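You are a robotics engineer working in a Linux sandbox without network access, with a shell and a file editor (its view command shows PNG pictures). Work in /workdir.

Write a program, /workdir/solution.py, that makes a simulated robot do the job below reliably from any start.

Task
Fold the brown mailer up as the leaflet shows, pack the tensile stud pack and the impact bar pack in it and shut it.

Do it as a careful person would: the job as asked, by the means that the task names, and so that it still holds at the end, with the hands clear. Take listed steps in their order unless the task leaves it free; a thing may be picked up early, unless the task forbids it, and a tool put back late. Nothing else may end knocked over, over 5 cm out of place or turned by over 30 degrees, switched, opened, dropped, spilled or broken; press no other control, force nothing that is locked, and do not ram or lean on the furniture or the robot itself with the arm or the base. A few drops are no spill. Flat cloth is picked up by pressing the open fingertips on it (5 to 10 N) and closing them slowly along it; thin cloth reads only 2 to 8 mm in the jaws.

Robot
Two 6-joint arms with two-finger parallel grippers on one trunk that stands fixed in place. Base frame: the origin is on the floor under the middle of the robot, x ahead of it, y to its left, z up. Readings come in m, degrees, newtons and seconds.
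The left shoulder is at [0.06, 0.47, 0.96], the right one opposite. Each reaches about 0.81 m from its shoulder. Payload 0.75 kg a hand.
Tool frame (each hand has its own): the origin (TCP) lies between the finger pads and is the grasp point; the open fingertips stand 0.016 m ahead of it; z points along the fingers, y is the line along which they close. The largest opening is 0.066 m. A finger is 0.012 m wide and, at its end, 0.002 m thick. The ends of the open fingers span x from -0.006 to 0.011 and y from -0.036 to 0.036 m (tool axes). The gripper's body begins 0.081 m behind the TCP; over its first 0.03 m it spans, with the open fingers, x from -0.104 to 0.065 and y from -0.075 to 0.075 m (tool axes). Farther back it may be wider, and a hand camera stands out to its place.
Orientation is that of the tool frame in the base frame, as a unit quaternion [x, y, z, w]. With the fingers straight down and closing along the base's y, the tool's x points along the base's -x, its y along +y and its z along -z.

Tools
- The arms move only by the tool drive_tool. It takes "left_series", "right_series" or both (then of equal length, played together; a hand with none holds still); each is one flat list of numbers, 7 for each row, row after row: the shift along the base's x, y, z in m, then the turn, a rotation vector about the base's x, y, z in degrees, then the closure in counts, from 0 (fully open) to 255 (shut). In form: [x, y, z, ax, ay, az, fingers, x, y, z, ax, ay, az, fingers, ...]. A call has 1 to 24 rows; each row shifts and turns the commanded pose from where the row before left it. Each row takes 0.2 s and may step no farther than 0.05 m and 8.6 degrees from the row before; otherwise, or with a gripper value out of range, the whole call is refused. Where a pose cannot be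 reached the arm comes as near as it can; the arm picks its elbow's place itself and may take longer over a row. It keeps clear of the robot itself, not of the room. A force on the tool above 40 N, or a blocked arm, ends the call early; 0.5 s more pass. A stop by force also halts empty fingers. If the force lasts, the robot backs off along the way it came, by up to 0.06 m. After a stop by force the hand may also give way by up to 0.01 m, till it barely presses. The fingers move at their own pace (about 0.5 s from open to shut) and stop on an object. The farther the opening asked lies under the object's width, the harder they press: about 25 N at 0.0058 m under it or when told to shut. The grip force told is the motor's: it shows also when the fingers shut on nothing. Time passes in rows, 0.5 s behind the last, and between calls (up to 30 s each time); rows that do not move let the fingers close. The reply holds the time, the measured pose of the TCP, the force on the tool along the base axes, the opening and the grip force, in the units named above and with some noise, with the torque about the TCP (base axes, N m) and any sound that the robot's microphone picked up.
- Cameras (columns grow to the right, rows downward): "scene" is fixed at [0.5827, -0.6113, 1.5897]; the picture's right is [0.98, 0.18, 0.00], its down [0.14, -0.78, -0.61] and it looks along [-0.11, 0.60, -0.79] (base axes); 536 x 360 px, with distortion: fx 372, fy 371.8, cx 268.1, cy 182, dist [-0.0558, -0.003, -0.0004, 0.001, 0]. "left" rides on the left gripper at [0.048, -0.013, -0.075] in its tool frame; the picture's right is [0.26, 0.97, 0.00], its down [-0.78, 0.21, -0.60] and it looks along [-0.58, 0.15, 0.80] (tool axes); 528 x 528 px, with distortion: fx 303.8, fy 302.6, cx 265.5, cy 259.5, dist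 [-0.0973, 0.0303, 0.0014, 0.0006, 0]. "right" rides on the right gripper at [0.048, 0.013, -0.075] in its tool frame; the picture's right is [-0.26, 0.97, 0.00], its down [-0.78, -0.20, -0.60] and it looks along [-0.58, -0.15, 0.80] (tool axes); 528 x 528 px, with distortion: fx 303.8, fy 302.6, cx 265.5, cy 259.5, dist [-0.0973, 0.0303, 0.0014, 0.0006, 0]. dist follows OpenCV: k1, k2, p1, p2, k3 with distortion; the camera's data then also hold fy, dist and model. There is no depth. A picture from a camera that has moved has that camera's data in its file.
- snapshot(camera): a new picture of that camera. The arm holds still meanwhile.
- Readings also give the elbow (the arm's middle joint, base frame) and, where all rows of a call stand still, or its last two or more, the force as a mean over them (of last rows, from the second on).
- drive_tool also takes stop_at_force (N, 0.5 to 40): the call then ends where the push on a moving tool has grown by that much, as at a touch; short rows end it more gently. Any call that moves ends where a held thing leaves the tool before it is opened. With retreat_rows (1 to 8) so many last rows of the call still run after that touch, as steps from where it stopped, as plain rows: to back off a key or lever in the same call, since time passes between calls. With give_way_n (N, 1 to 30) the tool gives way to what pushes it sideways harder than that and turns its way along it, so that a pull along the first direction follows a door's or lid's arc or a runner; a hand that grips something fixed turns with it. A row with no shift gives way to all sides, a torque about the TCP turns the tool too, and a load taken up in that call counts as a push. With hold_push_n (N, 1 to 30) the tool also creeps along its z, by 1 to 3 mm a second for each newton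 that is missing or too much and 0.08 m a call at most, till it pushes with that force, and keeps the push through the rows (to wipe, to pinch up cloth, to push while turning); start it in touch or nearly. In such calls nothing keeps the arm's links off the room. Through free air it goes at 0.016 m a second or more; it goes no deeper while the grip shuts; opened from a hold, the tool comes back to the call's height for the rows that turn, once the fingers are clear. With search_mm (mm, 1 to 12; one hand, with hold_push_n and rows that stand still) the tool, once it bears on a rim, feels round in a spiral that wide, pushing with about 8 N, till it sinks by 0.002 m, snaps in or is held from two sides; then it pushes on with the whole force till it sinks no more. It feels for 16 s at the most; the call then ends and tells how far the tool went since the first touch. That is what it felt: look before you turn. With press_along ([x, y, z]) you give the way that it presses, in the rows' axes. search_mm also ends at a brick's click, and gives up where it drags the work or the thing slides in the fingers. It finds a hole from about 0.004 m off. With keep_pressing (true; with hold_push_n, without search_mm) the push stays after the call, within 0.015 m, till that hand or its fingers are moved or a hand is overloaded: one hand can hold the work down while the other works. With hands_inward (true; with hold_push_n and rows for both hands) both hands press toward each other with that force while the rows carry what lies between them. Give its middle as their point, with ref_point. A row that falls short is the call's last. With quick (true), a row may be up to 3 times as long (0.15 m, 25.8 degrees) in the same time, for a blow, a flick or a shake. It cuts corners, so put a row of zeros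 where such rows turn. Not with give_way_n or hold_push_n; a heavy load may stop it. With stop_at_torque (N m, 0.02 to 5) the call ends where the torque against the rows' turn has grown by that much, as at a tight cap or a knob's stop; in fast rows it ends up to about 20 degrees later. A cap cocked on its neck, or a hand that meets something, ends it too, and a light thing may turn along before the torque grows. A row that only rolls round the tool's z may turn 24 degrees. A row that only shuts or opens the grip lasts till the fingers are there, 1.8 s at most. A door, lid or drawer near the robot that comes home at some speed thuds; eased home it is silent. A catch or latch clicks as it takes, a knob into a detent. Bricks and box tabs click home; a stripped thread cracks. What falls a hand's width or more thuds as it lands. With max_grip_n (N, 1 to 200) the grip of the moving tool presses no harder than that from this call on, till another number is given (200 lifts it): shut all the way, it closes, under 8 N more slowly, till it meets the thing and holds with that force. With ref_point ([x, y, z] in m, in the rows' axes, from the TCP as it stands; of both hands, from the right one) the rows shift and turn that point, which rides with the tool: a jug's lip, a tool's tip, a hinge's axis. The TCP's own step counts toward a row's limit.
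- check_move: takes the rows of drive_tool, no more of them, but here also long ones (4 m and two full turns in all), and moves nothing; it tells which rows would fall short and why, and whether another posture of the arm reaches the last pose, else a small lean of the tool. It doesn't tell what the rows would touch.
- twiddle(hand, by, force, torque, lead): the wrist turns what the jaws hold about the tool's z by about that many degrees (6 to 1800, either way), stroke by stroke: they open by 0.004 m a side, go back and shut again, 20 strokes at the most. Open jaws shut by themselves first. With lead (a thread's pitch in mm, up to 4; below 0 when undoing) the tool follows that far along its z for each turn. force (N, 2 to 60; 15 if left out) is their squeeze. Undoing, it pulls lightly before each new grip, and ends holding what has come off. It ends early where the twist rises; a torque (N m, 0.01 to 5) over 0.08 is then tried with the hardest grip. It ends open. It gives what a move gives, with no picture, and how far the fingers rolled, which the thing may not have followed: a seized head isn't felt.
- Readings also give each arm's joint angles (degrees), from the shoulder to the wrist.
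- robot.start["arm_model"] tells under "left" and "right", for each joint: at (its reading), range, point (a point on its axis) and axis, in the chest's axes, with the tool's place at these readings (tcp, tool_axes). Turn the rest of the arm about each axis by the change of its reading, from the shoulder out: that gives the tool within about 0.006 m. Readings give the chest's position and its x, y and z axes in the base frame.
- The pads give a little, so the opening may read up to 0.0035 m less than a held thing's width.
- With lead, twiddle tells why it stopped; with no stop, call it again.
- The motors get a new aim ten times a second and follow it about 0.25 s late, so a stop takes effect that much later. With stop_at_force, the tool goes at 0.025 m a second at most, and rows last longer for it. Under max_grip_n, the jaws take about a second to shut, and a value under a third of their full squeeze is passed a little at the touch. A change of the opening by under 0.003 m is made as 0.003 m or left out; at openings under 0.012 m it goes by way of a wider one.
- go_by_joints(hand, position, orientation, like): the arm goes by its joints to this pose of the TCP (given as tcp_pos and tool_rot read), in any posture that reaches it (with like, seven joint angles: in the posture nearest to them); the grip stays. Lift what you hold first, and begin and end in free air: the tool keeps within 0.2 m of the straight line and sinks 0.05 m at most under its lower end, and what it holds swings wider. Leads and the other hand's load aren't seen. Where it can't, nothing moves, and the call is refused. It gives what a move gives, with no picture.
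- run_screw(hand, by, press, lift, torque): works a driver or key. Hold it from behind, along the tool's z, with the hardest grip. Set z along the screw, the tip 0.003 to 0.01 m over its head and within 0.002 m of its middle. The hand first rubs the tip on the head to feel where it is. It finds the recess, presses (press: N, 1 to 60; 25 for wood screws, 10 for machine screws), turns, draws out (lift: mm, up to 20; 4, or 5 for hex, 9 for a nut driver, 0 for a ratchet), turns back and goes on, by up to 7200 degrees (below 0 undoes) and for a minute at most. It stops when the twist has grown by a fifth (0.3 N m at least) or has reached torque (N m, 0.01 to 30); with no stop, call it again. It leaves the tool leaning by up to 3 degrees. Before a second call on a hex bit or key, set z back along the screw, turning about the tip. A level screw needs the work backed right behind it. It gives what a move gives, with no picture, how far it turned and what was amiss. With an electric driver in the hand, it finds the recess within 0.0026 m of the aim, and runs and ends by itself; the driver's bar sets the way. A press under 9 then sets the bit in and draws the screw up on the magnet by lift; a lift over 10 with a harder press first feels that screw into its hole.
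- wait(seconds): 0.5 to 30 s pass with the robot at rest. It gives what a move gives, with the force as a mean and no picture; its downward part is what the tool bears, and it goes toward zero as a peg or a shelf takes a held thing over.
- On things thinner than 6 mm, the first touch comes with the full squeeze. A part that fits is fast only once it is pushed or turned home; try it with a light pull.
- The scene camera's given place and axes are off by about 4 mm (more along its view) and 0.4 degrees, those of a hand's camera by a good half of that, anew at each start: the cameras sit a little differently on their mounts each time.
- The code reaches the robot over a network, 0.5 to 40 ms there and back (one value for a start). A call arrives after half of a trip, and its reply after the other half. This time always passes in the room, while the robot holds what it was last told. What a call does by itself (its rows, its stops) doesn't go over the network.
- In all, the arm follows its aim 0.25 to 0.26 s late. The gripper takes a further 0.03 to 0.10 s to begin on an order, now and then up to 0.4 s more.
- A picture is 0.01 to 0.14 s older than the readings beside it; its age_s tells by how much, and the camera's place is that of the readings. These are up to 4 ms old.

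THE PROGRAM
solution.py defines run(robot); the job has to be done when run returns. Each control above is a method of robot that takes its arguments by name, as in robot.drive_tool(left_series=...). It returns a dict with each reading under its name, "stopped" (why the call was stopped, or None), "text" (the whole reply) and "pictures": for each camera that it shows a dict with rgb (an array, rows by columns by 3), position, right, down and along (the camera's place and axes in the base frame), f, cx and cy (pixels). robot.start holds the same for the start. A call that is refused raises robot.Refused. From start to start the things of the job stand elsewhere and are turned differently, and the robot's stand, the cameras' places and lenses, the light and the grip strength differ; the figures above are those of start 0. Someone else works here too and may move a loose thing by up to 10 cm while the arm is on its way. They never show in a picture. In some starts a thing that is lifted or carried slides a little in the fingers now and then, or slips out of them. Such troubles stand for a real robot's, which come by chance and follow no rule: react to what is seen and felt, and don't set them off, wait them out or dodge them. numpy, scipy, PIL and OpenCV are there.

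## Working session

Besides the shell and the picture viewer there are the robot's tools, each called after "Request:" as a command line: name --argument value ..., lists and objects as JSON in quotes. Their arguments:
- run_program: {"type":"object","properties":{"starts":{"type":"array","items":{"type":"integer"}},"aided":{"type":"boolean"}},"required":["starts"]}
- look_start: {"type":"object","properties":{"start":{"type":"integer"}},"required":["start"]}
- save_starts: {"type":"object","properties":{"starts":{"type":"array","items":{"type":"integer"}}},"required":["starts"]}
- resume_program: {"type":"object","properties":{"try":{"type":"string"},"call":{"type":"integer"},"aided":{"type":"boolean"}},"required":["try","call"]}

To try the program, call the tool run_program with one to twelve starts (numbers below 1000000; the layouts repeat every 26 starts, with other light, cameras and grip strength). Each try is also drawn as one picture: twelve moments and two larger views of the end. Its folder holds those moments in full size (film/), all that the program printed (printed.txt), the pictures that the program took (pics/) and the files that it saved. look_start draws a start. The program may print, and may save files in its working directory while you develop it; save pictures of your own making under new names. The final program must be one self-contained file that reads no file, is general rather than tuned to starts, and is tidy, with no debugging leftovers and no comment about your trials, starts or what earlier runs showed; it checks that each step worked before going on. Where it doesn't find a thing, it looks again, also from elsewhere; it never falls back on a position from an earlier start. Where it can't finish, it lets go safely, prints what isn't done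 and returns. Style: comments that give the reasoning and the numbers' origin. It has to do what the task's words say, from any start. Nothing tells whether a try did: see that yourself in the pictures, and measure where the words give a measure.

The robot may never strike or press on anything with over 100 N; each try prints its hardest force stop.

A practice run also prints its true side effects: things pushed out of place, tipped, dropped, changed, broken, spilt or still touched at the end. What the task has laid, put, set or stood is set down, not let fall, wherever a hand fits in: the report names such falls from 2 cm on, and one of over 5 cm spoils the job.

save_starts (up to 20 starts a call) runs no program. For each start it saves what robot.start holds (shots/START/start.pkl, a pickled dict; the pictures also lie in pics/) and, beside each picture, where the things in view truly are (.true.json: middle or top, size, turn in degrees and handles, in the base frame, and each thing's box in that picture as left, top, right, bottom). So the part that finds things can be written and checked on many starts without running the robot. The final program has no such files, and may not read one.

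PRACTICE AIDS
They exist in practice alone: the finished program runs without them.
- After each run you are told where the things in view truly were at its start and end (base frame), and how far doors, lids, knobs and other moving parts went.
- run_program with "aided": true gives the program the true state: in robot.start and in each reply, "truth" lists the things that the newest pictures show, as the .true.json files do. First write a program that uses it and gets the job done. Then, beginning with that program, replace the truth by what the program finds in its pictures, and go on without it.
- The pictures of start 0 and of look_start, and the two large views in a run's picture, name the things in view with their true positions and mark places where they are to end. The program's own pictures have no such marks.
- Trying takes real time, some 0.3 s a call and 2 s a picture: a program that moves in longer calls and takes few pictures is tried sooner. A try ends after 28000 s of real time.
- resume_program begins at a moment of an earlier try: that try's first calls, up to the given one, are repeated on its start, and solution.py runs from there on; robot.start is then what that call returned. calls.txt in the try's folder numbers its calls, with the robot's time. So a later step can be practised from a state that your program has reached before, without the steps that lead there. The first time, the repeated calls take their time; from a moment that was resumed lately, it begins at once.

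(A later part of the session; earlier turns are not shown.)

```bash
cd /workdir; d=runs/111_start162; ls $d | head -30; awk '/MARK pack the tensile/{p=1} p' $d/log.txt | cut -c1-230 | grep -v "^[0-9]* travel" | head -150
```

```text
calls.txt
film
film.png
log.txt
pics
printed.txt
solution.py
state_1003.pkl
state_120.pkl
state_177.pkl
state_367.pkl
state_445.pkl
state_498.pkl
state_563.pkl
state_608.pkl
state_707.pkl
state_761.pkl
state_825.pkl
state_86.pkl
state_906.pkl
state_950.pkl
MARK pack the tensile stud pack call 761 t 1426
===== pack the tensile stud pack call 761 t 1426
  see ten [ 603. -226.  747.] 60 in box [308. 191.   5.] mat [ 435. -143.    7.] board [625. -82.  58.] ('TRUE', array([ 600., -229.,  748.]), -120.0, 0)
  see imp [ 517. -213.  747.] -40 in box [287. 107.   5.] mat [ 364. -194.    6.] board [624. -81.  59.] ('TRUE', array([ 514., -215.,  748.]), 140.0, 0)
move in ten 38 [380.  63. 752.] -85
772 arrive:1057<carry:2778<fetch:3099 r [316.4 189.3  36.6] e[0.6 1.  2.3] F[-0.8  1.6 -2.7] w66
773 settle:1049<arrive:1058<carry:2778 r [316.2 186.6  32.2] e[ 0.4 -1.7 -2.2] F[-0.2  0.5 -0. ] w66
774 settle:1049<arrive:1058<carry:2778 r [314.9 188.7  35.4] e[-0.9  0.4  1.1] F[ 0.3 -0.6 -0.5] w66
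775 settle:1049<arrive:1058<carry:2778 r [316.1 187.9  34.6] e[ 0.3 -0.4  0.3] F[-0.8  2.4 -0.6] w66
  at hand True [-0.9 -0.6 -0.6  0.5  0.7 -0.2]
777 carry:2787<fetch:3099<action:3484 r [307.6 190.6   6.5] e[-1.2  0.6  1.1] F[-0.7  2.4 -2.7] w66
778 settle:1049<carry:2788<fetch:3099 r [308.3 191.3   6.4] e[-0.5  1.2  1. ] F[-0.3  0.8 -0.7] w66
779 settle:1049<carry:2788<fetch:3099 r [308.4 191.3   6.5] e[-0.4  1.2  1.1] F[-0.3  0.9 -0.8] w66
780 settle:1049<carry:2788<fetch:3099 r [308.5 191.3   6.6] e[-0.3  1.2  1.2] F[-0.3  1.  -0.9] w66
781 grip:1070<pinch:1074<carry:2800 r [309.1 189.4   6.6] e[ 0.3 -0.7  1.2] F[-0.4  1.1 -0.6] w42
782 carry:2806<fetch:3099<action:3484 r [310.1 188.9  26.5] e[ 1.3 -1.2 -3.9] F[-0.2  0.2  1.6] w42
  at hand True [-1.2 -0.  -0.   0.7  1.7 -0.1]
784 carry:2808<fetch:3099<action:3484 r [-1.8 -8.6 82.6] e[-1.8 -3.6 -2.4] F[-2.7  2.8 -0.2] w42
785 settle:1049<carry:2809<fetch:3099 r [ 2.2 -1.9 84.7] e[ 2.2  3.1 -0.3] F[-0.7 -0.3 -1.2] w42
786 settle:1049<carry:2809<fetch:3099 r [-0.2 -5.5 84.7] e[-0.2 -0.5 -0.3] F[ 1.4 -0.8  2.7] w42
  at hand True [-0.  -0.   0.2  0.2  0.8 -0. ]
788 carry:2814<fetch:3099<action:3484 r [-7.6 -2.  34.9] e[-7.6  3.  17.4] F[ 0.3 -0.1 -8.5] w42
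789 carry:2815<fetch:3099<action:3484 r [-9.7 -0.4 33.8] e[-9.7  4.6 24.3] F[ 0.7 -0.3 -9. ] w42
790 grip:1070<release:1080<carry:2825 r [-3.2 -3.6 14.7] e[-3.2  1.4  5.2] F[ 0.8 -0.4 -1.1] w49
791 carry:2826<fetch:3099<action:3484 r [-1.1 -2.8 38.1] e[-1.   2.2  4.6] F[-1.9  1.  -4. ] w49
792 carry:2827<fetch:3099<action:3484 r [ -2.4  -1.8 109. ] e[-2.3  3.2  5.5] F[-3.9  2.4 -5.8] w49
  see ten [391.  65. 752.] -76 in box [-1.  6. 10.] mat [ 79. -86.  11.] board [627. -80.  58.] ('TRUE', array([382.,  68., 781.]), -83.0, 34)
819 arrive:1057<push_to_back:3069<fetch:3086 r [ -3.1 -28.4  12.8] e[-2.1  0.9  3.8] F[ 0.6 -0.3 -2.2] w44
820 settle:1049<arrive:1058<push_to_back:3069 r [ -1.5 -29.9   9.5] e[-0.6 -0.5  0.5] F[-2.   1.6 -2.6] w44
821 push_to_back:3070<fetch:3086<action:3484 r [-4.1  9.5  8.4] e[-3.2 -2.2 -0.6] F[ 2.9 -1.6  4. ] w44
822 push_to_back:3071<fetch:3086<action:3484 r [-0.5 -3.  90. ] e[ 0.5  0.9 -0. ] F[ 0.3 -0.8  3. ] w44
  see ten [424.  81. 751.] -81 in box [-14.  40.  10.] mat [ 91. -51.  11.] board [627. -80.  58.] ('TRUE', array([422.,  80., 751.]), -82.0, 0)
DONE pack the tensile stud pack
MARK pack the impact bar pack call 825 t 1528
===== pack the impact bar pack call 825 t 1528
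  see imp [ 517. -214.  747.] -40 in box [288. 106.   5.] mat [ 364. -195.    7.] board [627. -80.  58.] ('TRUE', array([ 514., -215.,  748.]), 140.0, 0)
move in imp 10 [369.  32. 752.] 5
832 arrive:1057<carry:2778<fetch:3099 r [282.  101.5  35. ] e[-0.2  0.8  1.4] F[-1.2  2.4 -2.1] w66
833 settle:1049<arrive:1058<carry:2778 r [281.8 102.1  35.1] e[-0.4  1.4  1.4] F[-0.7  1.5 -3.1] w66
834 settle:1049<arrive:1058<carry:2778 r [280.8 100.4  33.5] e[-1.4 -0.2 -0.1] F[ 0.4  0.  -0.3] w66
835 settle:1049<arrive:1058<carry:2778 r [280.5 100.6  33.3] e[-1.7 -0.1 -0.3] F[ 0.9 -1.2  1.4] w66
  at hand True [ 0.2 -0.6  0.1  0.2  0.4 -0.1]
837 carry:2787<fetch:3099<action:3484 r [288.3 107.3   4.6] e[-0.  1. -0.] F[-0.  -0.1 -0.7] w66
838 grip:1070<pinch:1074<carry:2800 r [288.5 108.1   3.7] e[ 0.2  1.8 -0.9] F[-0.1 -0.3 -0.8] w48
839 carry:2806<fetch:3099<action:3484 r [288.7 104.8  26.3] e[ 0.4 -1.4 -3.4] F[-0.2 -0.   3.5] w48
  at hand True [ 0.  -0.3  0.2  0.   0.1  0.3]
841 carry:2808<fetch:3099<action:3484 r [ 29.3 -20.4  82.8] e[-0.7 -1.4 -2.2] F[-0.8  1.  -1. ] w48
842 settle:1049<carry:2809<fetch:3099 r [ 31.  -18.1  84.1] e[ 1.   0.9 -0.9] F[ 1.4 -1.6  4. ] w48
843 settle:1049<carry:2809<fetch:3099 r [ 30.4 -18.3  85. ] e[ 0.4  0.7 -0. ] F[ 0.6 -0.7  1.1] w48
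  at hand True [ 0.  -0.  -0.   0.   0.1 -0. ]
845 carry:2814<fetch:3099<action:3484 r [ 18.9 -10.7  66.7] e[-11.1   7.1  49.2] F[-10.4   9.  -27.5] w48
  !! 846 stopped in row 2 (right hand): the force on the tool passed its limit at 40 N (the readings are from after the stop); the commanded pose is now the measured one
846 carry:2815<fetch:3099<action:3484 r [ 18.8 -10.8  66.8] e[-11.2   7.   57.3] F[-15.5  13.1 -34.3] w48
847 grip:1070<carry:2817<fetch:3099 r [ 18.8 -10.9  66.9] e[ 0.  -0.   0.2] F[ 0. -0. -0.] w48
848 carry:2820<fetch:3099<action:3484 r [238.8  63.8  41.7] e[-49.6 -42.5  37. ] F[ 11.9  14.8 -40.4] w48
849 carry:2820<fetch:3099<action:3484 r [291.  105.3   3.7] e[ 2.7 -1.  -0.9] F[-0.5 -0.3  2.4] w48
FAILED 849 stopped in row 2 (right hand): the force on the tool passed its limit at 40 N (the readings are from after the stop) ['action:3484', 'fetch:3099', 'carry:2815', 'move:1005', 'move:666', 'drive:595', 'after_stop:618']
850 free:3370<let_go:3377<let_go:3481 l [-239.4  -37.2  263.8] e[-0. -0. -0.] F[ 0.   0.1 -0. ] w66
851 leave:1065<free:3373<let_go:3377 l [-240.3  -39.1  331.8] e[-1.1 -1.6 -2.1] F[-1.  -1.   5.2] w66
852 free:3370<let_go:3377<let_go:3481 r [290.9 105.6   3.6] e[-0.   0.2 -0.1] F[ 0.7 -1.7  1.2] w48
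853 grip:1070<release:1080<free:3372 r [291.  105.6   3.7] e[0.1 0.2 0. ] F[ 0.7 -1.6  0.5] w60
854 leave:1065<free:3373<let_go:3377 r [280.6  93.4  71.6] e[2.6 0.6 0.2] F[-0.1 -1.8  4.4] w60
  look 863 box [387.1 114.3 -79.3] front=89 back=88 lid=-18 lfe=90 lbe=90 low=89 lwt=81 liw=99 rfe=90 rbe=90 row=90 rwt=81 riw=99
      TRUE [386. 113.] -80.0 tilt 0 right front ear=90 left back ear=90 left outer wall=90 back wall=89 right inner wall=86 right wall top=93 left wall top=80 right outer wall=90 left inner wall=99 lid=-20 left front ear=90 front 
866 arrive:1057<close_in:2546<tow_mailer:2536 l [ 27.4 -62.4  71.5] e[-0.6  0.1 -1. ] F[ 0.7  0.3 -0.5] w36
869 close_in:2548<tow_mailer:2536<position:2567 l [ 27.7 -63.8  37.1] e[-0.3 -1.8 -0.4] F[-0.2  0.3  0.8] w36
870 settle:1049<close_in:2549<tow_mailer:2536 l [ 28.3 -62.4  37.2] e[ 0.3 -0.4 -0.2] F[-0.   0.2 -0.2] w36
871 grip:1070<pinch:1074<close_in:2550 l [ 28.8 -61.2  37.2] e[ 0.8  0.8 -0.3] F[ 0.5  0.1 -1.2] w2
872 tow_mailer:2537<position:2567 l [ 80.2 -76.2  37.1] e[-2.9  0.  -0.4] F[ 0.2 -0.2  1.8] w2
873 grip:1070<release:1080<tow_mailer:2539 l [ 26.3 -64.6  34.2] e[-1.7 -2.6 -3.3] F[-1.6 -0.3  4.7] w14
874 tow_mailer:2540<position:2567 l [ 28.8 -64.4 108.1] e[ 0.8 -1.5  0.6] F[ 1.6  1.1 -2.5] w14
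  look 880 box [382.9  60.  -80.4] front=89 back=89 lid=-19 lfe=90 lbe=90 low=89 lwt=81 liw=99 rfe=90 rbe=90 row=90 rwt=81 riw=99
      TRUE [382.  59.] -81.0 tilt 0 right front ear=90 left back ear=90 left outer wall=90 back wall=89 right inner wall=86 right wall top=93 left wall top=80 right outer wall=90 left inner wall=99 lid=-20 left front ear=90 front 
===== pack the impact bar pack call 880 t 1614
  see imp [ 515. -215.  747.] -40 in box [293.  84.   5.] mat [ 364. -197.    6.] board [627. -80.  58.] ('TRUE', array([ 512., -217.,  748.]), 140.0, 0)
move in imp 8 [369.  27. 752.] 10
886 arrive:1057<carry:2778<fetch:3099 r [287.   78.7  33.5] e[-0.5 -0.5 -0.1] F[-0.6  2.5 -3.3] w66
  at hand True [ 0.4 -0.7  0.1  0.2  0.5 -0.1]
888 carry:2787<fetch:3099<action:3484 r [292.7  84.    5.1] e[-1.4 -0.5  0.5] F[ 1.  -1.7  0.5] w66
889 settle:1049<carry:2788<fetch:3099 r [292.5  84.4   5. ] e[-1.6 -0.1  0.5] F[ 1.1 -1.8  0.4] w66
890 settle:1049<carry:2788<fetch:3099 r [293.7  84.9   4.3] e[-0.4  0.4 -0.2] F[ 0.1 -0.4  1.5] w66
891 grip:1070<pinch:1074<carry:2800 r [293.7  85.4   4.1] e[-0.3  0.8 -0.4] F[-0.   0.   0.4] w48
892 carry:2806<fetch:3099<action:3484 r [294.9  84.1  26. ] e[ 0.8 -0.5 -3.5] F[-0.  -0.6  2.1] w48
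  at hand True [ 0.3 -0.6  0.4  0.1  0.4  0. ]
894 carry:2808<fetch:3099<action:3484 r [ 29.3 -21.6  83.9] e[-0.7 -2.6 -1.1] F[ 2.7 -1.7  1.7] w48
895 settle:1049<carry:2809<fetch:3099 r [ 31.3 -17.5  83.8] e[ 1.3  1.5 -1.2] F[ 0.6 -1.1  1.9] w48
896 settle:1049<carry:2809<fetch:3099 r [ 30.7 -17.6  86. ] e[0.7 1.4 1. ] F[-1.7  1.1  0.2] w48
897 settle:1049<carry:2809<fetch:3099 r [ 30.3 -18.3  84.2] e[ 0.3  0.7 -0.8] F[ 0.7 -0.8  0.5] w48
  at hand True [-0.1  0.   0.1  0.  -0.  -0.1]
899 carry:2814<fetch:3099<action:3484 r [ 27.1 -21.7  21.2] e[-2.9 -2.5  3.7] F[ 0.2  0.9 -1.9] w48
900 carry:2815<fetch:3099<action:3484 r [ 28.4 -18.6  10.6] e[-1.6  0.6  1.1] F[ 0.3 -0.1 -0.1] w48
901 grip:1070<release:1080<carry:2825 r [ 28.1 -18.7  10.5] e[-1.9  0.5  1. ] F[ 0.7 -0.4  0.1] w55
902 carry:2826<fetch:3099<action:3484 r [ 29.9 -17.4  33.5] e[-0.1  1.8 -0. ] F[-1.4  0.9 -1.6] w55
903 carry:2827<fetch:3099<action:3484 r [ 29.7 -17.9 104.4] e[-0.3  1.3  0.9] F[-0.1 -0.2  0.6] w55
  see imp [368.  27. 752.] 11 in box [ 30. -20.  10.] mat [  89. -128.   11.] board [625. -78.  58.] ('TRUE', array([366.,  26., 751.]), -169.0, 0)
DONE pack the impact bar pack
MARK fold the wings in call 906 t 1649
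===== fold the wings in call 906 t 1649
  look 912 box [373.2  69.4 -77.1] front=89 back=89 lid=-18 lfe=90 lbe=90 low=89 lwt=81 liw=99 rfe=90 rbe=90 row=90 rwt=81 riw=99
      TRUE [372.  69.] -77.0 tilt 0 right front ear=90 left back ear=90 left outer wall=90 back wall=90 right inner wall=86 right wall top=93 left wall top=80 right outer wall=90 left inner wall=99 lid=-19 left front ear=90 front 
914 arrive:1057<close_in:2546<fold_wings:3191 l [-127.5   99.5  168.5] e[-0.5 -0.7 -0.2] F[-0.4 -0.4  0.2] w36
917 close_in:2548<fold_wings:3191<action:3484 l [-115.3   89.5  137.7] e[-0.3 -0.1  0. ] F[-0.2 -0.3  0. ] w36
918 grip:1070<pinch:1074<close_in:2550 l [-115.4   89.1  136. ] e[-0.4 -0.5 -1.6] F[-0.6 -0.6  0.7] w2
919 fold_wings:3192<action:3484 l [-115.6   66.7  140.7] e[-0.6 -0.5 -1.2] F[ 0.2 -0.1 -1.4] w2
921 arrive:1057<fold_wings:3194<action:3484 r [114.5  66.4 141.6] e[-0.5 -1.5 -0.3] F[ 1.1 -1.5 -0.4] w36
922 settle:1049<arrive:1058<fold_wings:3194 r [114.1  70.5 140.4] e[-0.9  2.7 -1.6] F[ 0.7 -0.9  1.4] w36
923 settle:1049<arrive:1058<fold_wings:3194 r [115.3  66.  142.5] e[ 0.3 -1.9  0.6] F[ 1.1 -1.5  0.6] w36
924 settle:1049<arrive:1058<fold_wings:3194 r [115.5  66.5 141.8] e[ 0.5 -1.4 -0.1] F[ 0.8 -1.1  0.7] w36
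925 grip:1070<pinch:1074<fold_wings:3195 r [115.5  68.1 139.3] e[ 0.5  0.3 -2.6] F[ 1.2 -2.   0.6] w2
926 fold_wings:3196<action:3484 l [-86.5  29.2 139.8] e[ 0.  46.1 44.3] F[-30.3 -82.9 373. ] w2 r [ 85.8  30.2 138.7] e[-0.7 47.1 43.2] F[ 50.4 -95.2 342.5] w2
927 fold_wings:3196<action:3484 l [-86.1 -16.8  97.9] e[0.4 0.1 2.3] F[ 0.9  0.6 -1.4] w2 r [ 87.  -16.6  96.3] e[0.5 0.3 0.8] F[-1.3  1.6 -2.2] w2
929 grip:1070<release:1080<let_go:3182 l [-85.5 -17.3  97.2] e[ 1.  -0.4  1.7] F[ 1.4  1.3 -2.5] w14
930 let_go:3184<fold_wings:3199<action:3484 l [-132.5  -45.2  177.4] e[-1.1 -0.7  0.1] F[-1.  -0.1  1.3] w14
933 arrive:1057<fold_wings:3201<action:3484 l [ -9.4  18.  123.1] e[ 0.6 -1.1  1.4] F[-0.3  0.2  0.3] w0
934 settle:1049<arrive:1058<fold_wings:3201 l [ -9.   20.9 121. ] e[ 1.   1.8 -0.7] F[-0.5 -0.8 -1.1] w0
935 settle:1049<arrive:1058<fold_wings:3201 l [ -9.5  19.6 121.2] e[ 0.5  0.5 -0.6] F[-0.3 -0.2  0. ] w0
936 fold_wings:3202<action:3484 l [ -9.3   9.  113.8] e[ 0.7 -1.7  0.7] F[ 0.7 -0.9 -1. ] w0
937 grip:1070<release:1080<let_go:3182 r [ 86.7 -17.6  94. ] e[ 0.2 -0.7 -1.5] F[-0.2  0.6 -2.4] w14
938 let_go:3184<fold_wings:3203<action:3484 r [129.7 -47.5 171.5] e[-1.6 -1.4 -0.9] F[-0.   1.2 -2.3] w14
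939 set_lid:3172<fold_wings:3204<action:3484 l [-9.2 -7.3 90.9] e[ 0.8 -2.1  0.1] F[-1.  -0.8 -1.3] w0
941 set_lid:3175<fold_wings:3204<action:3484 l [-11.3  20.7 120.6] e[-1.3  1.6 -1.2] F[ 0.6 -0.4 -0.8] w0
942 leave:1065<set_lid:3176<fold_wings:3204 l [-21.5  59.8 177.8] e[-0.8  1.  -0.6] F[-0.2 -0.4  0.6] w0
  look 950 box [373.6  69.  -76.8] front=90 back=91 lid=53 lfe=90 lbe=90 low=89 lwt=81 liw=99 lw=89 rfe=90 rbe=90 row=90 rwt=81 riw=99 rw=86
      TRUE [372.  68.] -77.0 tilt 0 right front ear=90 left back ear=90 left outer wall=90 back wall=91 right inner wall=86 right wall top=93 left wall top=80 right outer wall=90 left lid wing=88 left inner wall=99 lid=53 left fro
DONE fold the wings in
MARK lower the lid call 950 t 1769
DONE lower the lid
MARK tuck the flap in call 950 t 1769
===== tuck the flap in call 950 t 1769
953 arrive:1057<tuck_in:3275<action:3484 l [-5.6 85.4 39.4] e[-0.6  0.5 -0.6] F[ 1.4  0.5 -1.3] w0
956 tuck_in:3277<action:3484 l [-4.5 71.4 41.4] e[0.5 1.  1.4] F[-0.9 -0.7 -0.2] w0
961 arrive:1057<tuck_in:3280<action:3484 l [-4.6 71.  43.5] e[0.4 0.6 3.5] F[-1.1 -0.7 -0.1] w0 r [ 66.5 -63.5 147.5] e[-0.5 -2.5 -0.1] F[ 0.4  0.3 -1.6] w22
962 settle:1049<arrive:1058<tuck_in:3280 r [ 66.5 -62.  145.8] e[-0.5 -1.  -1.9] F[ 2.1 -1.4  1.5] w22
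963 settle:1049<arrive:1058<tuck_in:3280 r [ 67.1 -61.2 148.2] e[ 0.1 -0.2  0.6] F[-0.8  0.6 -0.8] w22
964 grip:1070<pinch:1074<tuck_in:3281 r [ 67.1 -59.2 151.4] e[0.1 1.8 3.8] F[-0.2 -0.2 -0.7] w2
965 tuck_in:3282<action:3484 l [-4.8 71.4 44.5] e[0.2 1.  4.5] F[-1.  -0.8 -0.5] w0 r [ 66.4 -55.8 100.6] e[-0.6 -2.5 -3.1] F[-0.4  0.8 -0.7] w2
967 tuck_in:3284<action:3484 l [-4.6 71.3 45. ] e[0.4 0.9 5. ] F[-0.7 -0.5  0.2] w0 r [ 66.8 -63.6 119.4] e[-0.2  1.5  0.5] F[ 2.7 -2.  -1.6] w2
968 grip:1070<release:1080<tuck_in:3285 r [ 66.6 -64.6 118.9] e[-0.4  0.5  0.1] F[ 1.8 -1.3 -0.7] w14
969 tuck_in:3287<action:3484 l [-4.5 71.2 45.3] e[0.5 0.8 5.3] F[-0.8 -0.5  0.4] w0 r [111.1 -85.3 175.2] e[0.7 0.8 0.3] F[ 0.3 -0.4 -2.3] w14
970 tuck_in:3288<action:3484 l [-6.5 85.5 39.6] e[-1.5  0.6 -0.4] F[-1.5 -1.3  1. ] w0
  look 974 box [373.8  68.5 -76.1] front=90 back=90 lid=53 tuck=52 lfe=90 lbe=90 low=89 lwt=81 liw=99 lw=89 rfe=90 rbe=90 row=90 rwt=81 riw=99 rw=87
      TRUE [373.  69.] -77.0 tilt 0 right front ear=90 left back ear=90 left outer wall=90 back wall=91 right inner wall=86 right wall top=93 left wall top=80 right outer wall=90 left lid wing=88 left inner wall=99 lid=52 left fro
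975 tuck_in:3290<action:3484 l [-3.1 72.4 41.6] e[1.9 2.  1.6] F[-0.1  0.   0.8] w0
977 arrive:1057<tuck_in:3292<action:3484 l [-3.3 71.9 41.9] e[1.7 1.5 1.9] F[-0.   0.1  0.7] w0 r [  1.4 -63.5 134.5] e[1.4 0.  1.5] F[-0.  -0.2 -0.2] w42
978 settle:1049<arrive:1058<tuck_in:3292 r [ -0.5 -62.9 132.9] e[-0.5  0.7 -0.1] F[ 0.1 -0.2 -0.4] w42
979 trace:1020<tuck_in:3297<action:3484 l [-3.6 71.8 42.4] e[1.4 1.4 2.4] F[-1.1 -0.7  1.7] w0 r [-1.000e-01 -6.010e+01  1.233e+02] e[-0.1 -0.   2.6] F[-1.1  1.3 -3. ] w42
980 trace:1020<tuck_in:3297<action:3484 l [-3.7 71.3 43.1] e[1.3 0.9 3.1] F[-1.2 -2.9  0.5] w0 r [-1.000e-01 -5.590e+01  1.102e+02] e[-0.1 -0.4  0.2] F[-2.5  4.3 -5.1] w42
981 trace:1020<tuck_in:3297<action:3484 l [-3.7 71.2 43.3] e[1.3 0.8 3.3] F[-0.3 -5.   0.2] w0 r [ -0.2 -46.3 101.3] e[-0.2  1.6 -0.8] F[-1.7  5.1 -3.5] w42
982 trace:1020<tuck_in:3297<action:3484 l [-3.9 71.1 43.2] e[1.1 0.7 3.2] F[-0.4 -4.6  0.6] w0 r [ -0.5 -41.2  99.6] e[-0.5  0.1 -0.5] F[0.9 3.5 3. ] w43
983 trace:1020<tuck_in:3297<action:3484 l [-4.  70.8 43.4] e[1.  0.4 3.4] F[-1.  -2.9  0. ] w0 r [ -1.  -41.4  99.2] e[-1.   1.7  5.1] F[1.1 3.1 2.9] w42
```

```bash
cd /workdir; d=runs/111_start162; grep -n -A1 "  look" $d/log.txt | tail -32 | cut -c1-130; awk '/^983 /{p=1} p' $d/log.txt | cut -c1-200 | head -80; cat $d/printed.txt | tail -5
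```

```text
661:  look 761 box [384.9  63.4 -84.8] front=89 back=88 lid=-17 lfe=91 lbe=90 low=89 lwt=81 liw=99 rfe=90 rbe=90 row=90 rwt=81 riw
662-      TRUE [383.  63.] -85.0 tilt 0 right front ear=90 left back ear=90 left outer wall=90 back wall=89 right inner wall=96 ri
--
750:  look 863 box [387.1 114.3 -79.3] front=89 back=88 lid=-18 lfe=90 lbe=90 low=89 lwt=81 liw=99 rfe=90 rbe=90 row=90 rwt=81 riw
751-      TRUE [386. 113.] -80.0 tilt 0 right front ear=90 left back ear=90 left outer wall=90 back wall=89 right inner wall=86 ri
--
763:  look 880 box [382.9  60.  -80.4] front=89 back=89 lid=-19 lfe=90 lbe=90 low=89 lwt=81 liw=99 rfe=90 rbe=90 row=90 rwt=81 riw
764-      TRUE [382.  59.] -81.0 tilt 0 right front ear=90 left back ear=90 left outer wall=90 back wall=89 right inner wall=86 ri
--
796:  look 912 box [373.2  69.4 -77.1] front=89 back=89 lid=-18 lfe=90 lbe=90 low=89 lwt=81 liw=99 rfe=90 rbe=90 row=90 rwt=81 riw
797-      TRUE [372.  69.] -77.0 tilt 0 right front ear=90 left back ear=90 left outer wall=90 back wall=90 right inner wall=86 ri
--
828:  look 950 box [373.6  69.  -76.8] front=90 back=91 lid=53 lfe=90 lbe=90 low=89 lwt=81 liw=99 lw=89 rfe=90 rbe=90 row=90 rwt=8
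829-      TRUE [372.  68.] -77.0 tilt 0 right front ear=90 left back ear=90 left outer wall=90 back wall=91 right inner wall=86 ri
--
853:  look 974 box [373.8  68.5 -76.1] front=90 back=90 lid=53 tuck=52 lfe=90 lbe=90 low=89 lwt=81 liw=99 lw=89 rfe=90 rbe=90 row=
854-      TRUE [373.  69.] -77.0 tilt 0 right front ear=90 left back ear=90 left outer wall=90 back wall=91 right inner wall=86 ri
--
877:  look 1003 box [370.4  67.2 -74.6] front=90 back=91 lid=85 tuck=90 lfe=90 lbe=90 low=89 lwt=81 liw=99 lw=89 rfe=90 rbe=90 row
878-      TRUE [368.  67.] -75.0 tilt 0 right front ear=90 left back ear=90 left outer wall=90 back wall=91 right inner wall=86 ri
--
890:  look 1018 box [369.8  67.3 -74.4] front=90 back=92 lid=84 tuck=87 lfe=90 lbe=90 low=89 lwt=81 liw=99 lw=89 rfe=90 rbe=90 row
891-      TRUE [368.  67.] -75.0 tilt 0 right front ear=90 left back ear=90 left outer wall=90 back wall=91 right inner wall=86 ri
--
902:  look 1034 box [370.5  67.3 -74.4] front=89 back=92 lid=85 tuck=87 lfe=90 lbe=90 low=89 lwt=81 liw=99 lw=89 rfe=90 rbe=90 row
903-      TRUE [369.  67.] -75.0 tilt 0 right front ear=90 left back ear=90 left outer wall=90 back wall=91 right inner wall=86 ri
--
912:  look 1048 box [369.9  67.3 -74.4] front=90 back=92 lid=84 tuck=87 lfe=90 lbe=90 low=89 lwt=81 liw=99 lw=89 rfe=90 rbe=90 row
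913-      TRUE [369.  66.] -75.0 tilt 0 right front ear=90 left back ear=90 left outer wall=90 back wall=91 right inner wall=86 ri
--
924:  look 1064 box [370.4  66.5 -74.4] front=89 back=92 lid=85 tuck=87 lfe=90 lbe=90 low=89 lwt=81 liw=99 lw=89 rfe=90 rbe=90 row
925-      TRUE [369.  66.] -75.0 tilt 0 right front ear=90 left back ear=90 left outer wall=90 back wall=91 right inner wall=86 ri
983 trace:1020<tuck_in:3297<action:3484 l [-4.  70.8 43.4] e[1.  0.4 3.4] F[-1.  -2.9  0. ] w0 r [ -1.  -41.4  99.2] e[-1.   1.7  5.1] F[1.1 3.1 2.9] w42
984 trace:1020<tuck_in:3297<action:3484 l [-4.1 70.5 43.3] e[0.9 0.1 3.3] F[-1.  -2.  -0.4] w0 r [ -0.8 -41.5  95.6] e[-0.8  3.8  8.8] F[-0.8  3.7 -2.8] w42
985 trace:1020<tuck_in:3297<action:3484 l [-4.1 70.5 43.4] e[0.9 0.1 3.4] F[-0.6 -2.6  0.3] w0 r [ -0.4 -43.7  83.7] e[-0.4  4.2  4.5] F[ 1.6  0.7 -2.6] w42
986 trace:1020<tuck_in:3297<action:3484 l [-3.9 69.6 43.2] e[ 1.1 -0.8  3.2] F[-2.4 -1.2  1.3] w0 r [  1.  -47.2  74.1] e[1.  4.3 2.6] F[ 0.6  0.7 -4.6] w43
987 trace:1020<tuck_in:3297<action:3484 l [-4.  69.1 43.4] e[ 1.  -1.3  3.4] F[-1.7 -0.7  0.9] w0 r [  2.2 -50.4  65.6] e[2.2 3.6 0. ] F[ 1.2 -0.7 -3.1] w43
988 trace:1020<tuck_in:3297<action:3484 l [-4.3 68.9 43.2] e[ 0.7 -1.5  3.2] F[-1.1  0.7  0.7] w0 r [  2.5 -52.1  63.6] e[2.5 3.4 0. ] F[ 0.5 -1.1 -2.4] w43
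  !! 990 stopped in row 5 (right hand): the held thing left the tool; the commanded pose is now the measured one
990 tuck_in:3302<action:3484 l [-3.9 69.2 44.5] e[ 1.1 -1.2  4.5] F[-0.6  0.4  1.7] w0 r [  4.2 -68.6  63.8] e[ 4.2  6.9 17.2] F[-20.1  14.9 -19.3] w42
991 tuck_in:3302<action:3484 l [-3.9 69.1 44.5] e[ 1.1 -1.3  4.5] F[-0.2  0.6  1.3] w0 r [  4.5 -71.8  46.3] e[ 4.5  3.7 -0.2] F[-0.8 -1.1 -2.1] w42
993 leave:1065<tuck_in:3305<action:3484 l [-3.8 68.7 45.1] e[ 1.2 -1.7  5.1] F[-0.2  0.7  1.2] w0 r [  19.5 -107.4  105.4] e[ 1.4 -0.6 -1.2] F[ 1.2 -1.   1. ] w42
994 leave:1065<tuck_in:3306<action:3484 l [-51.3  92.   88.1] e[-1.7  0.1 -1.4] F[-0.8 -0.9  1.5] w0
996 travel:1038<go_to_lookout:1458<look:1493 l [-204.7   44.2  209.1] e[ 0.6 -0.1 -0.3] F[-0.6  0.   0.2] w66
998 travel:1038<go_to_lookout:1458<look:1493 r [223.2 -35.4 214.4] e[-4.  -5.2 55.1] F[-16.5  36.4 -17.2] w66
999 travel:1038<go_to_lookout:1458<look:1493 r [227.6 -29.7 159.7] e[0.5 0.5 0.4] F[-0.2  0.2  0.2] w66
  look 1003 box [370.4  67.2 -74.6] front=90 back=91 lid=85 tuck=90 lfe=90 lbe=90 low=89 lwt=81 liw=99 lw=89 rfe=90 rbe=90 row=90 rwt=81 riw=99 rw=86
      TRUE [368.  67.] -75.0 tilt 0 right front ear=90 left back ear=90 left outer wall=90 back wall=91 right inner wall=86 right wall top=93 left wall top=80 right outer wall=90 left lid wing=89 left
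DONE tuck the flap in
MARK shut the lid call 1003 t 1891
===== shut the lid call 1003 t 1891
1004 travel:1038<arrive:1055<press_lid_home:3313 l [-20.6 -30.2 129.9] e[-20.6   3.3   1.1] F[ -0.3  -6.6 -44.3] w0
1005 travel:1038<arrive:1055<press_lid_home:3313 l [  0.3 -32.7 129.6] e[0.3 0.8 0.8] F[ 1.7  0.4 -2.4] w0
1006 arrive:1057<press_lid_home:3313<action:3484 l [  0.1 -33.3  79.4] e[0.1 0.1 0.6] F[-2.3 -0.7  2.1] w0
1009 press_lid_home:3315<action:3484 l [ -0.8 -34.7  64.8] e[-0.8 -0.2  7.4] F[  4.9   1.7 -12.9] w0
1010 press_lid_home:3316<action:3484 l [ -1.  -34.9  65.2] e[-0.2 -0.2  0.4] F[ 0.6  0.2 -8.7] w0
1012 leave:1065<press_lid_home:3320<action:3484 l [ -0.3 -36.5 136.1] e[ 0.5 -1.8  1.3] F[ 1.2  0.9 -1.8] w0
1013 travel:1038<go_to_lookout:1458<look:1493 l [-171.5   26.6  242. ] e[ 0.7 -0.6 -0.9] F[-2.7 -0.8  3. ] w66
1014 travel:1038<go_to_lookout:1458<look:1493 r [ 199.  -108.9  146.4] e[-0.3 -0.3 -0.4] F[ 1.3 -1.7 -0.9] w66
  look 1018 box [369.8  67.3 -74.4] front=90 back=92 lid=84 tuck=87 lfe=90 lbe=90 low=89 lwt=81 liw=99 lw=89 rfe=90 rbe=90 row=90 rwt=81 riw=99 rw=86
      TRUE [368.  67.] -75.0 tilt 0 right front ear=90 left back ear=90 left outer wall=90 back wall=91 right inner wall=86 right wall top=93 left wall top=80 right outer wall=90 left lid wing=89 left
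===== shut the lid call 1018 t 1937
1019 travel:1038<arrive:1055<press_lid_home:3313 l [ -0.5 -32.9 128.1] e[-0.5  1.5 -0.8] F[ 1.8  0.2 -1.4] w0
1020 arrive:1057<press_lid_home:3313<action:3484 l [  1.5 -34.8  79.8] e[ 1.5 -0.5  0.9] F[ 1.4  0.8 -2.4] w0
1021 settle:1049<arrive:1058<press_lid_home:3313 l [  0.3 -35.5  78.9] e[ 0.3 -1.2  0.1] F[-1.2 -0.   1.4] w0
1022 settle:1049<arrive:1058<press_lid_home:3313 l [  0.6 -34.   78.8] e[ 0.6  0.3 -0. ] F[-2.  -0.7  1.6] w0
1025 press_lid_home:3315<action:3484 l [ -1.8 -35.3  64.7] e[-1.8  0.   8.7] F[  6.    1.9 -14.4] w0
1026 press_lid_home:3316<action:3484 l [ -1.8 -35.4  65.6] e[ 0.1 -0.1  0.8] F[-1.6 -0.5 -7. ] w0
1028 leave:1065<press_lid_home:3320<action:3484 l [ -2.1 -34.2 135.5] e[-0.3  1.1  0.8] F[ 1.3  0.1 -2. ] w0
1029 travel:1038<go_to_lookout:1458<look:1493 l [-208.3   36.7  207.6] e[-1.2 -1.5 -0.2] F[-0.2 -0.8  0.4] w66
1030 travel:1038<go_to_lookout:1458<look:1493 r [ 198.5 -111.2  147.4] e[-0.3 -1.8  0.6] F[-0.9  2.6  2.6] w66
  look 1034 box [370.5  67.3 -74.4] front=89 back=92 lid=85 tuck=87 lfe=90 lbe=90 low=89 lwt=81 liw=99 lw=89 rfe=90 rbe=90 row=90 rwt=81 riw=99 rw=86
      TRUE [369.  67.] -75.0 tilt 0 right front ear=90 left back ear=90 left outer wall=90 back wall=91 right inner wall=86 right wall top=93 left wall top=80 right outer wall=90 left lid wing=89 left
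===== shut the lid call 1034 t 1980
1035 travel:1038<arrive:1055<press_lid_home:3313 l [  1.1 -33.6 128.2] e[ 1.1  0.6 -0.8] F[-1.1 -0.4  0.8] w0
1036 arrive:1057<press_lid_home:3313<action:3484 l [  0.1 -34.8  78.8] e[ 0.1 -0.5 -0.1] F[ 0.2  0.2 -0. ] w0
1039 press_lid_home:3315<action:3484 l [ -1.5 -35.1  64.7] e[-1.5  0.2  8.6] F[  6.2   2.1 -14.2] w0
1040 press_lid_home:3316<action:3484 l [ -1.8 -35.3  65.5] e[-0.3 -0.2  0.8] F[-0.3 -0.  -7.7] w0
1042 leave:1065<press_lid_home:3320<action:3484 l [ -3.7 -35.3 135.3] e[-2.1 -0.2  0.6] F[-1.1 -0.5  1.8] w0
1043 travel:1038<go_to_lookout:1458<look:1493 l [-172.    28.7  243.1] e[0.3 1.1 0.2] F[ 0.9  0.6 -0.5] w66
1044 travel:1038<go_to_lookout:1458<look:1493 r [ 198.  -109.9  147.2] e[-1.  -0.8  0.3] F[ 3.  -2.6  2.9] w66
  look 1048 box [369.9  67.3 -74.4] front=90 back=92 lid=84 tuck=87 lfe=90 lbe=90 low=89 lwt=81 liw=99 lw=89 rfe=90 rbe=90 row=90 rwt=81 riw=99 rw=86
      TRUE [369.  66.] -75.0 tilt 0 right front ear=90 left back ear=90 left outer wall=90 back wall=91 right inner wall=86 right wall top=93 left wall top=80 right outer wall=90 left lid wing=89 left
===== shut the lid call 1048 t 2023
1049 travel:1038<arrive:1055<press_lid_home:3313 l [ -0.4 -34.9 128. ] e[-0.4 -0.5 -1. ] F[0.5 0.2 0.3] w0
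1050 arrive:1057<press_lid_home:3313<action:3484 l [  0.1 -35.4  79.8] e[ 0.1 -1.   0.7] F[ 0.8  0.6 -1. ] w0
1051 settle:1049<arrive:1058<press_lid_home:3313 l [ -0.7 -36.3  77.2] e[-0.7 -1.9 -1.9] F[0.8 0.7 0.9] w0
1052 settle:1049<arrive:1058<press_lid_home:3313 l [  0.6 -33.8  78.4] e[ 0.6  0.6 -0.6] F[-1.4 -0.6  1.4] w0
1055 press_lid_home:3315<action:3484 l [ -0.3 -35.5  65.2] e[-0.3 -0.   9.3] F[  5.5   1.9 -14.7] w0
1056 press_lid_home:3316<action:3484 l [ -0.3 -35.6  65.6] e[ 0.  -0.1  0.5] F[-0.5 -0.2 -7.8] w0
1058 leave:1065<press_lid_home:3320<action:3484 l [ -0.8 -37.1 136.1] e[-0.5 -1.6  0.9] F[-1.   0.   0.9] w0
1059 travel:1038<go_to_lookout:1458<look:1493 l [-207.4   39.5  208.7] e[-0.3  1.4  0.9] F[ 1.2  0.3 -1.3] w66
1060 travel:1038<go_to_lookout:1458<look:1493 r [ 199.4 -109.5  147.7] e[ 0.5 -0.3  0.8] F[-0.8  0.9  0.5] w66
  look 1064 box [370.4  66.5 -74.4] front=89 back=92 lid=85 tuck=87 lfe=90 lbe=90 low=89 lwt=81 liw=99 lw=89 rfe=90 rbe=90 row=90 rwt=81 riw=99 rw=86
      TRUE [369.  66.] -75.0 tilt 0 right front ear=90 left back ear=90 left outer wall=90 back wall=91 right inner wall=86 right wall top=93 left wall top=80 right outer wall=90 left lid wing=89 left
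1065 free:3370<let_go:3377<let_go:3481 l [-208.4   38.8  209.2] e[-0.1 -0.2  0.4] F[ 0.1  0.1 -0.1] w66
1066 leave:1065<free:3373<let_go:3377 l [-260.3   63.4  248.4] e[-0.1 -0.2 -0.4] F[-0.1 -0.2  0.3] w66
1067 free:3370<let_go:3377<let_go:3481 r [ 198.6 -110.4  148.1] e[-0.  -0.1  0.3] F[-0.   0.  -0.1] w66
1068 leave:1065<free:3373<let_go:3377 r [ 253.8 -127.7  187. ] e[ 1.   1.3 -1. ] F[-0.2 -1.7 -1.3] w66
Stopped: the card does not stay. Not done: shut the lid.
```

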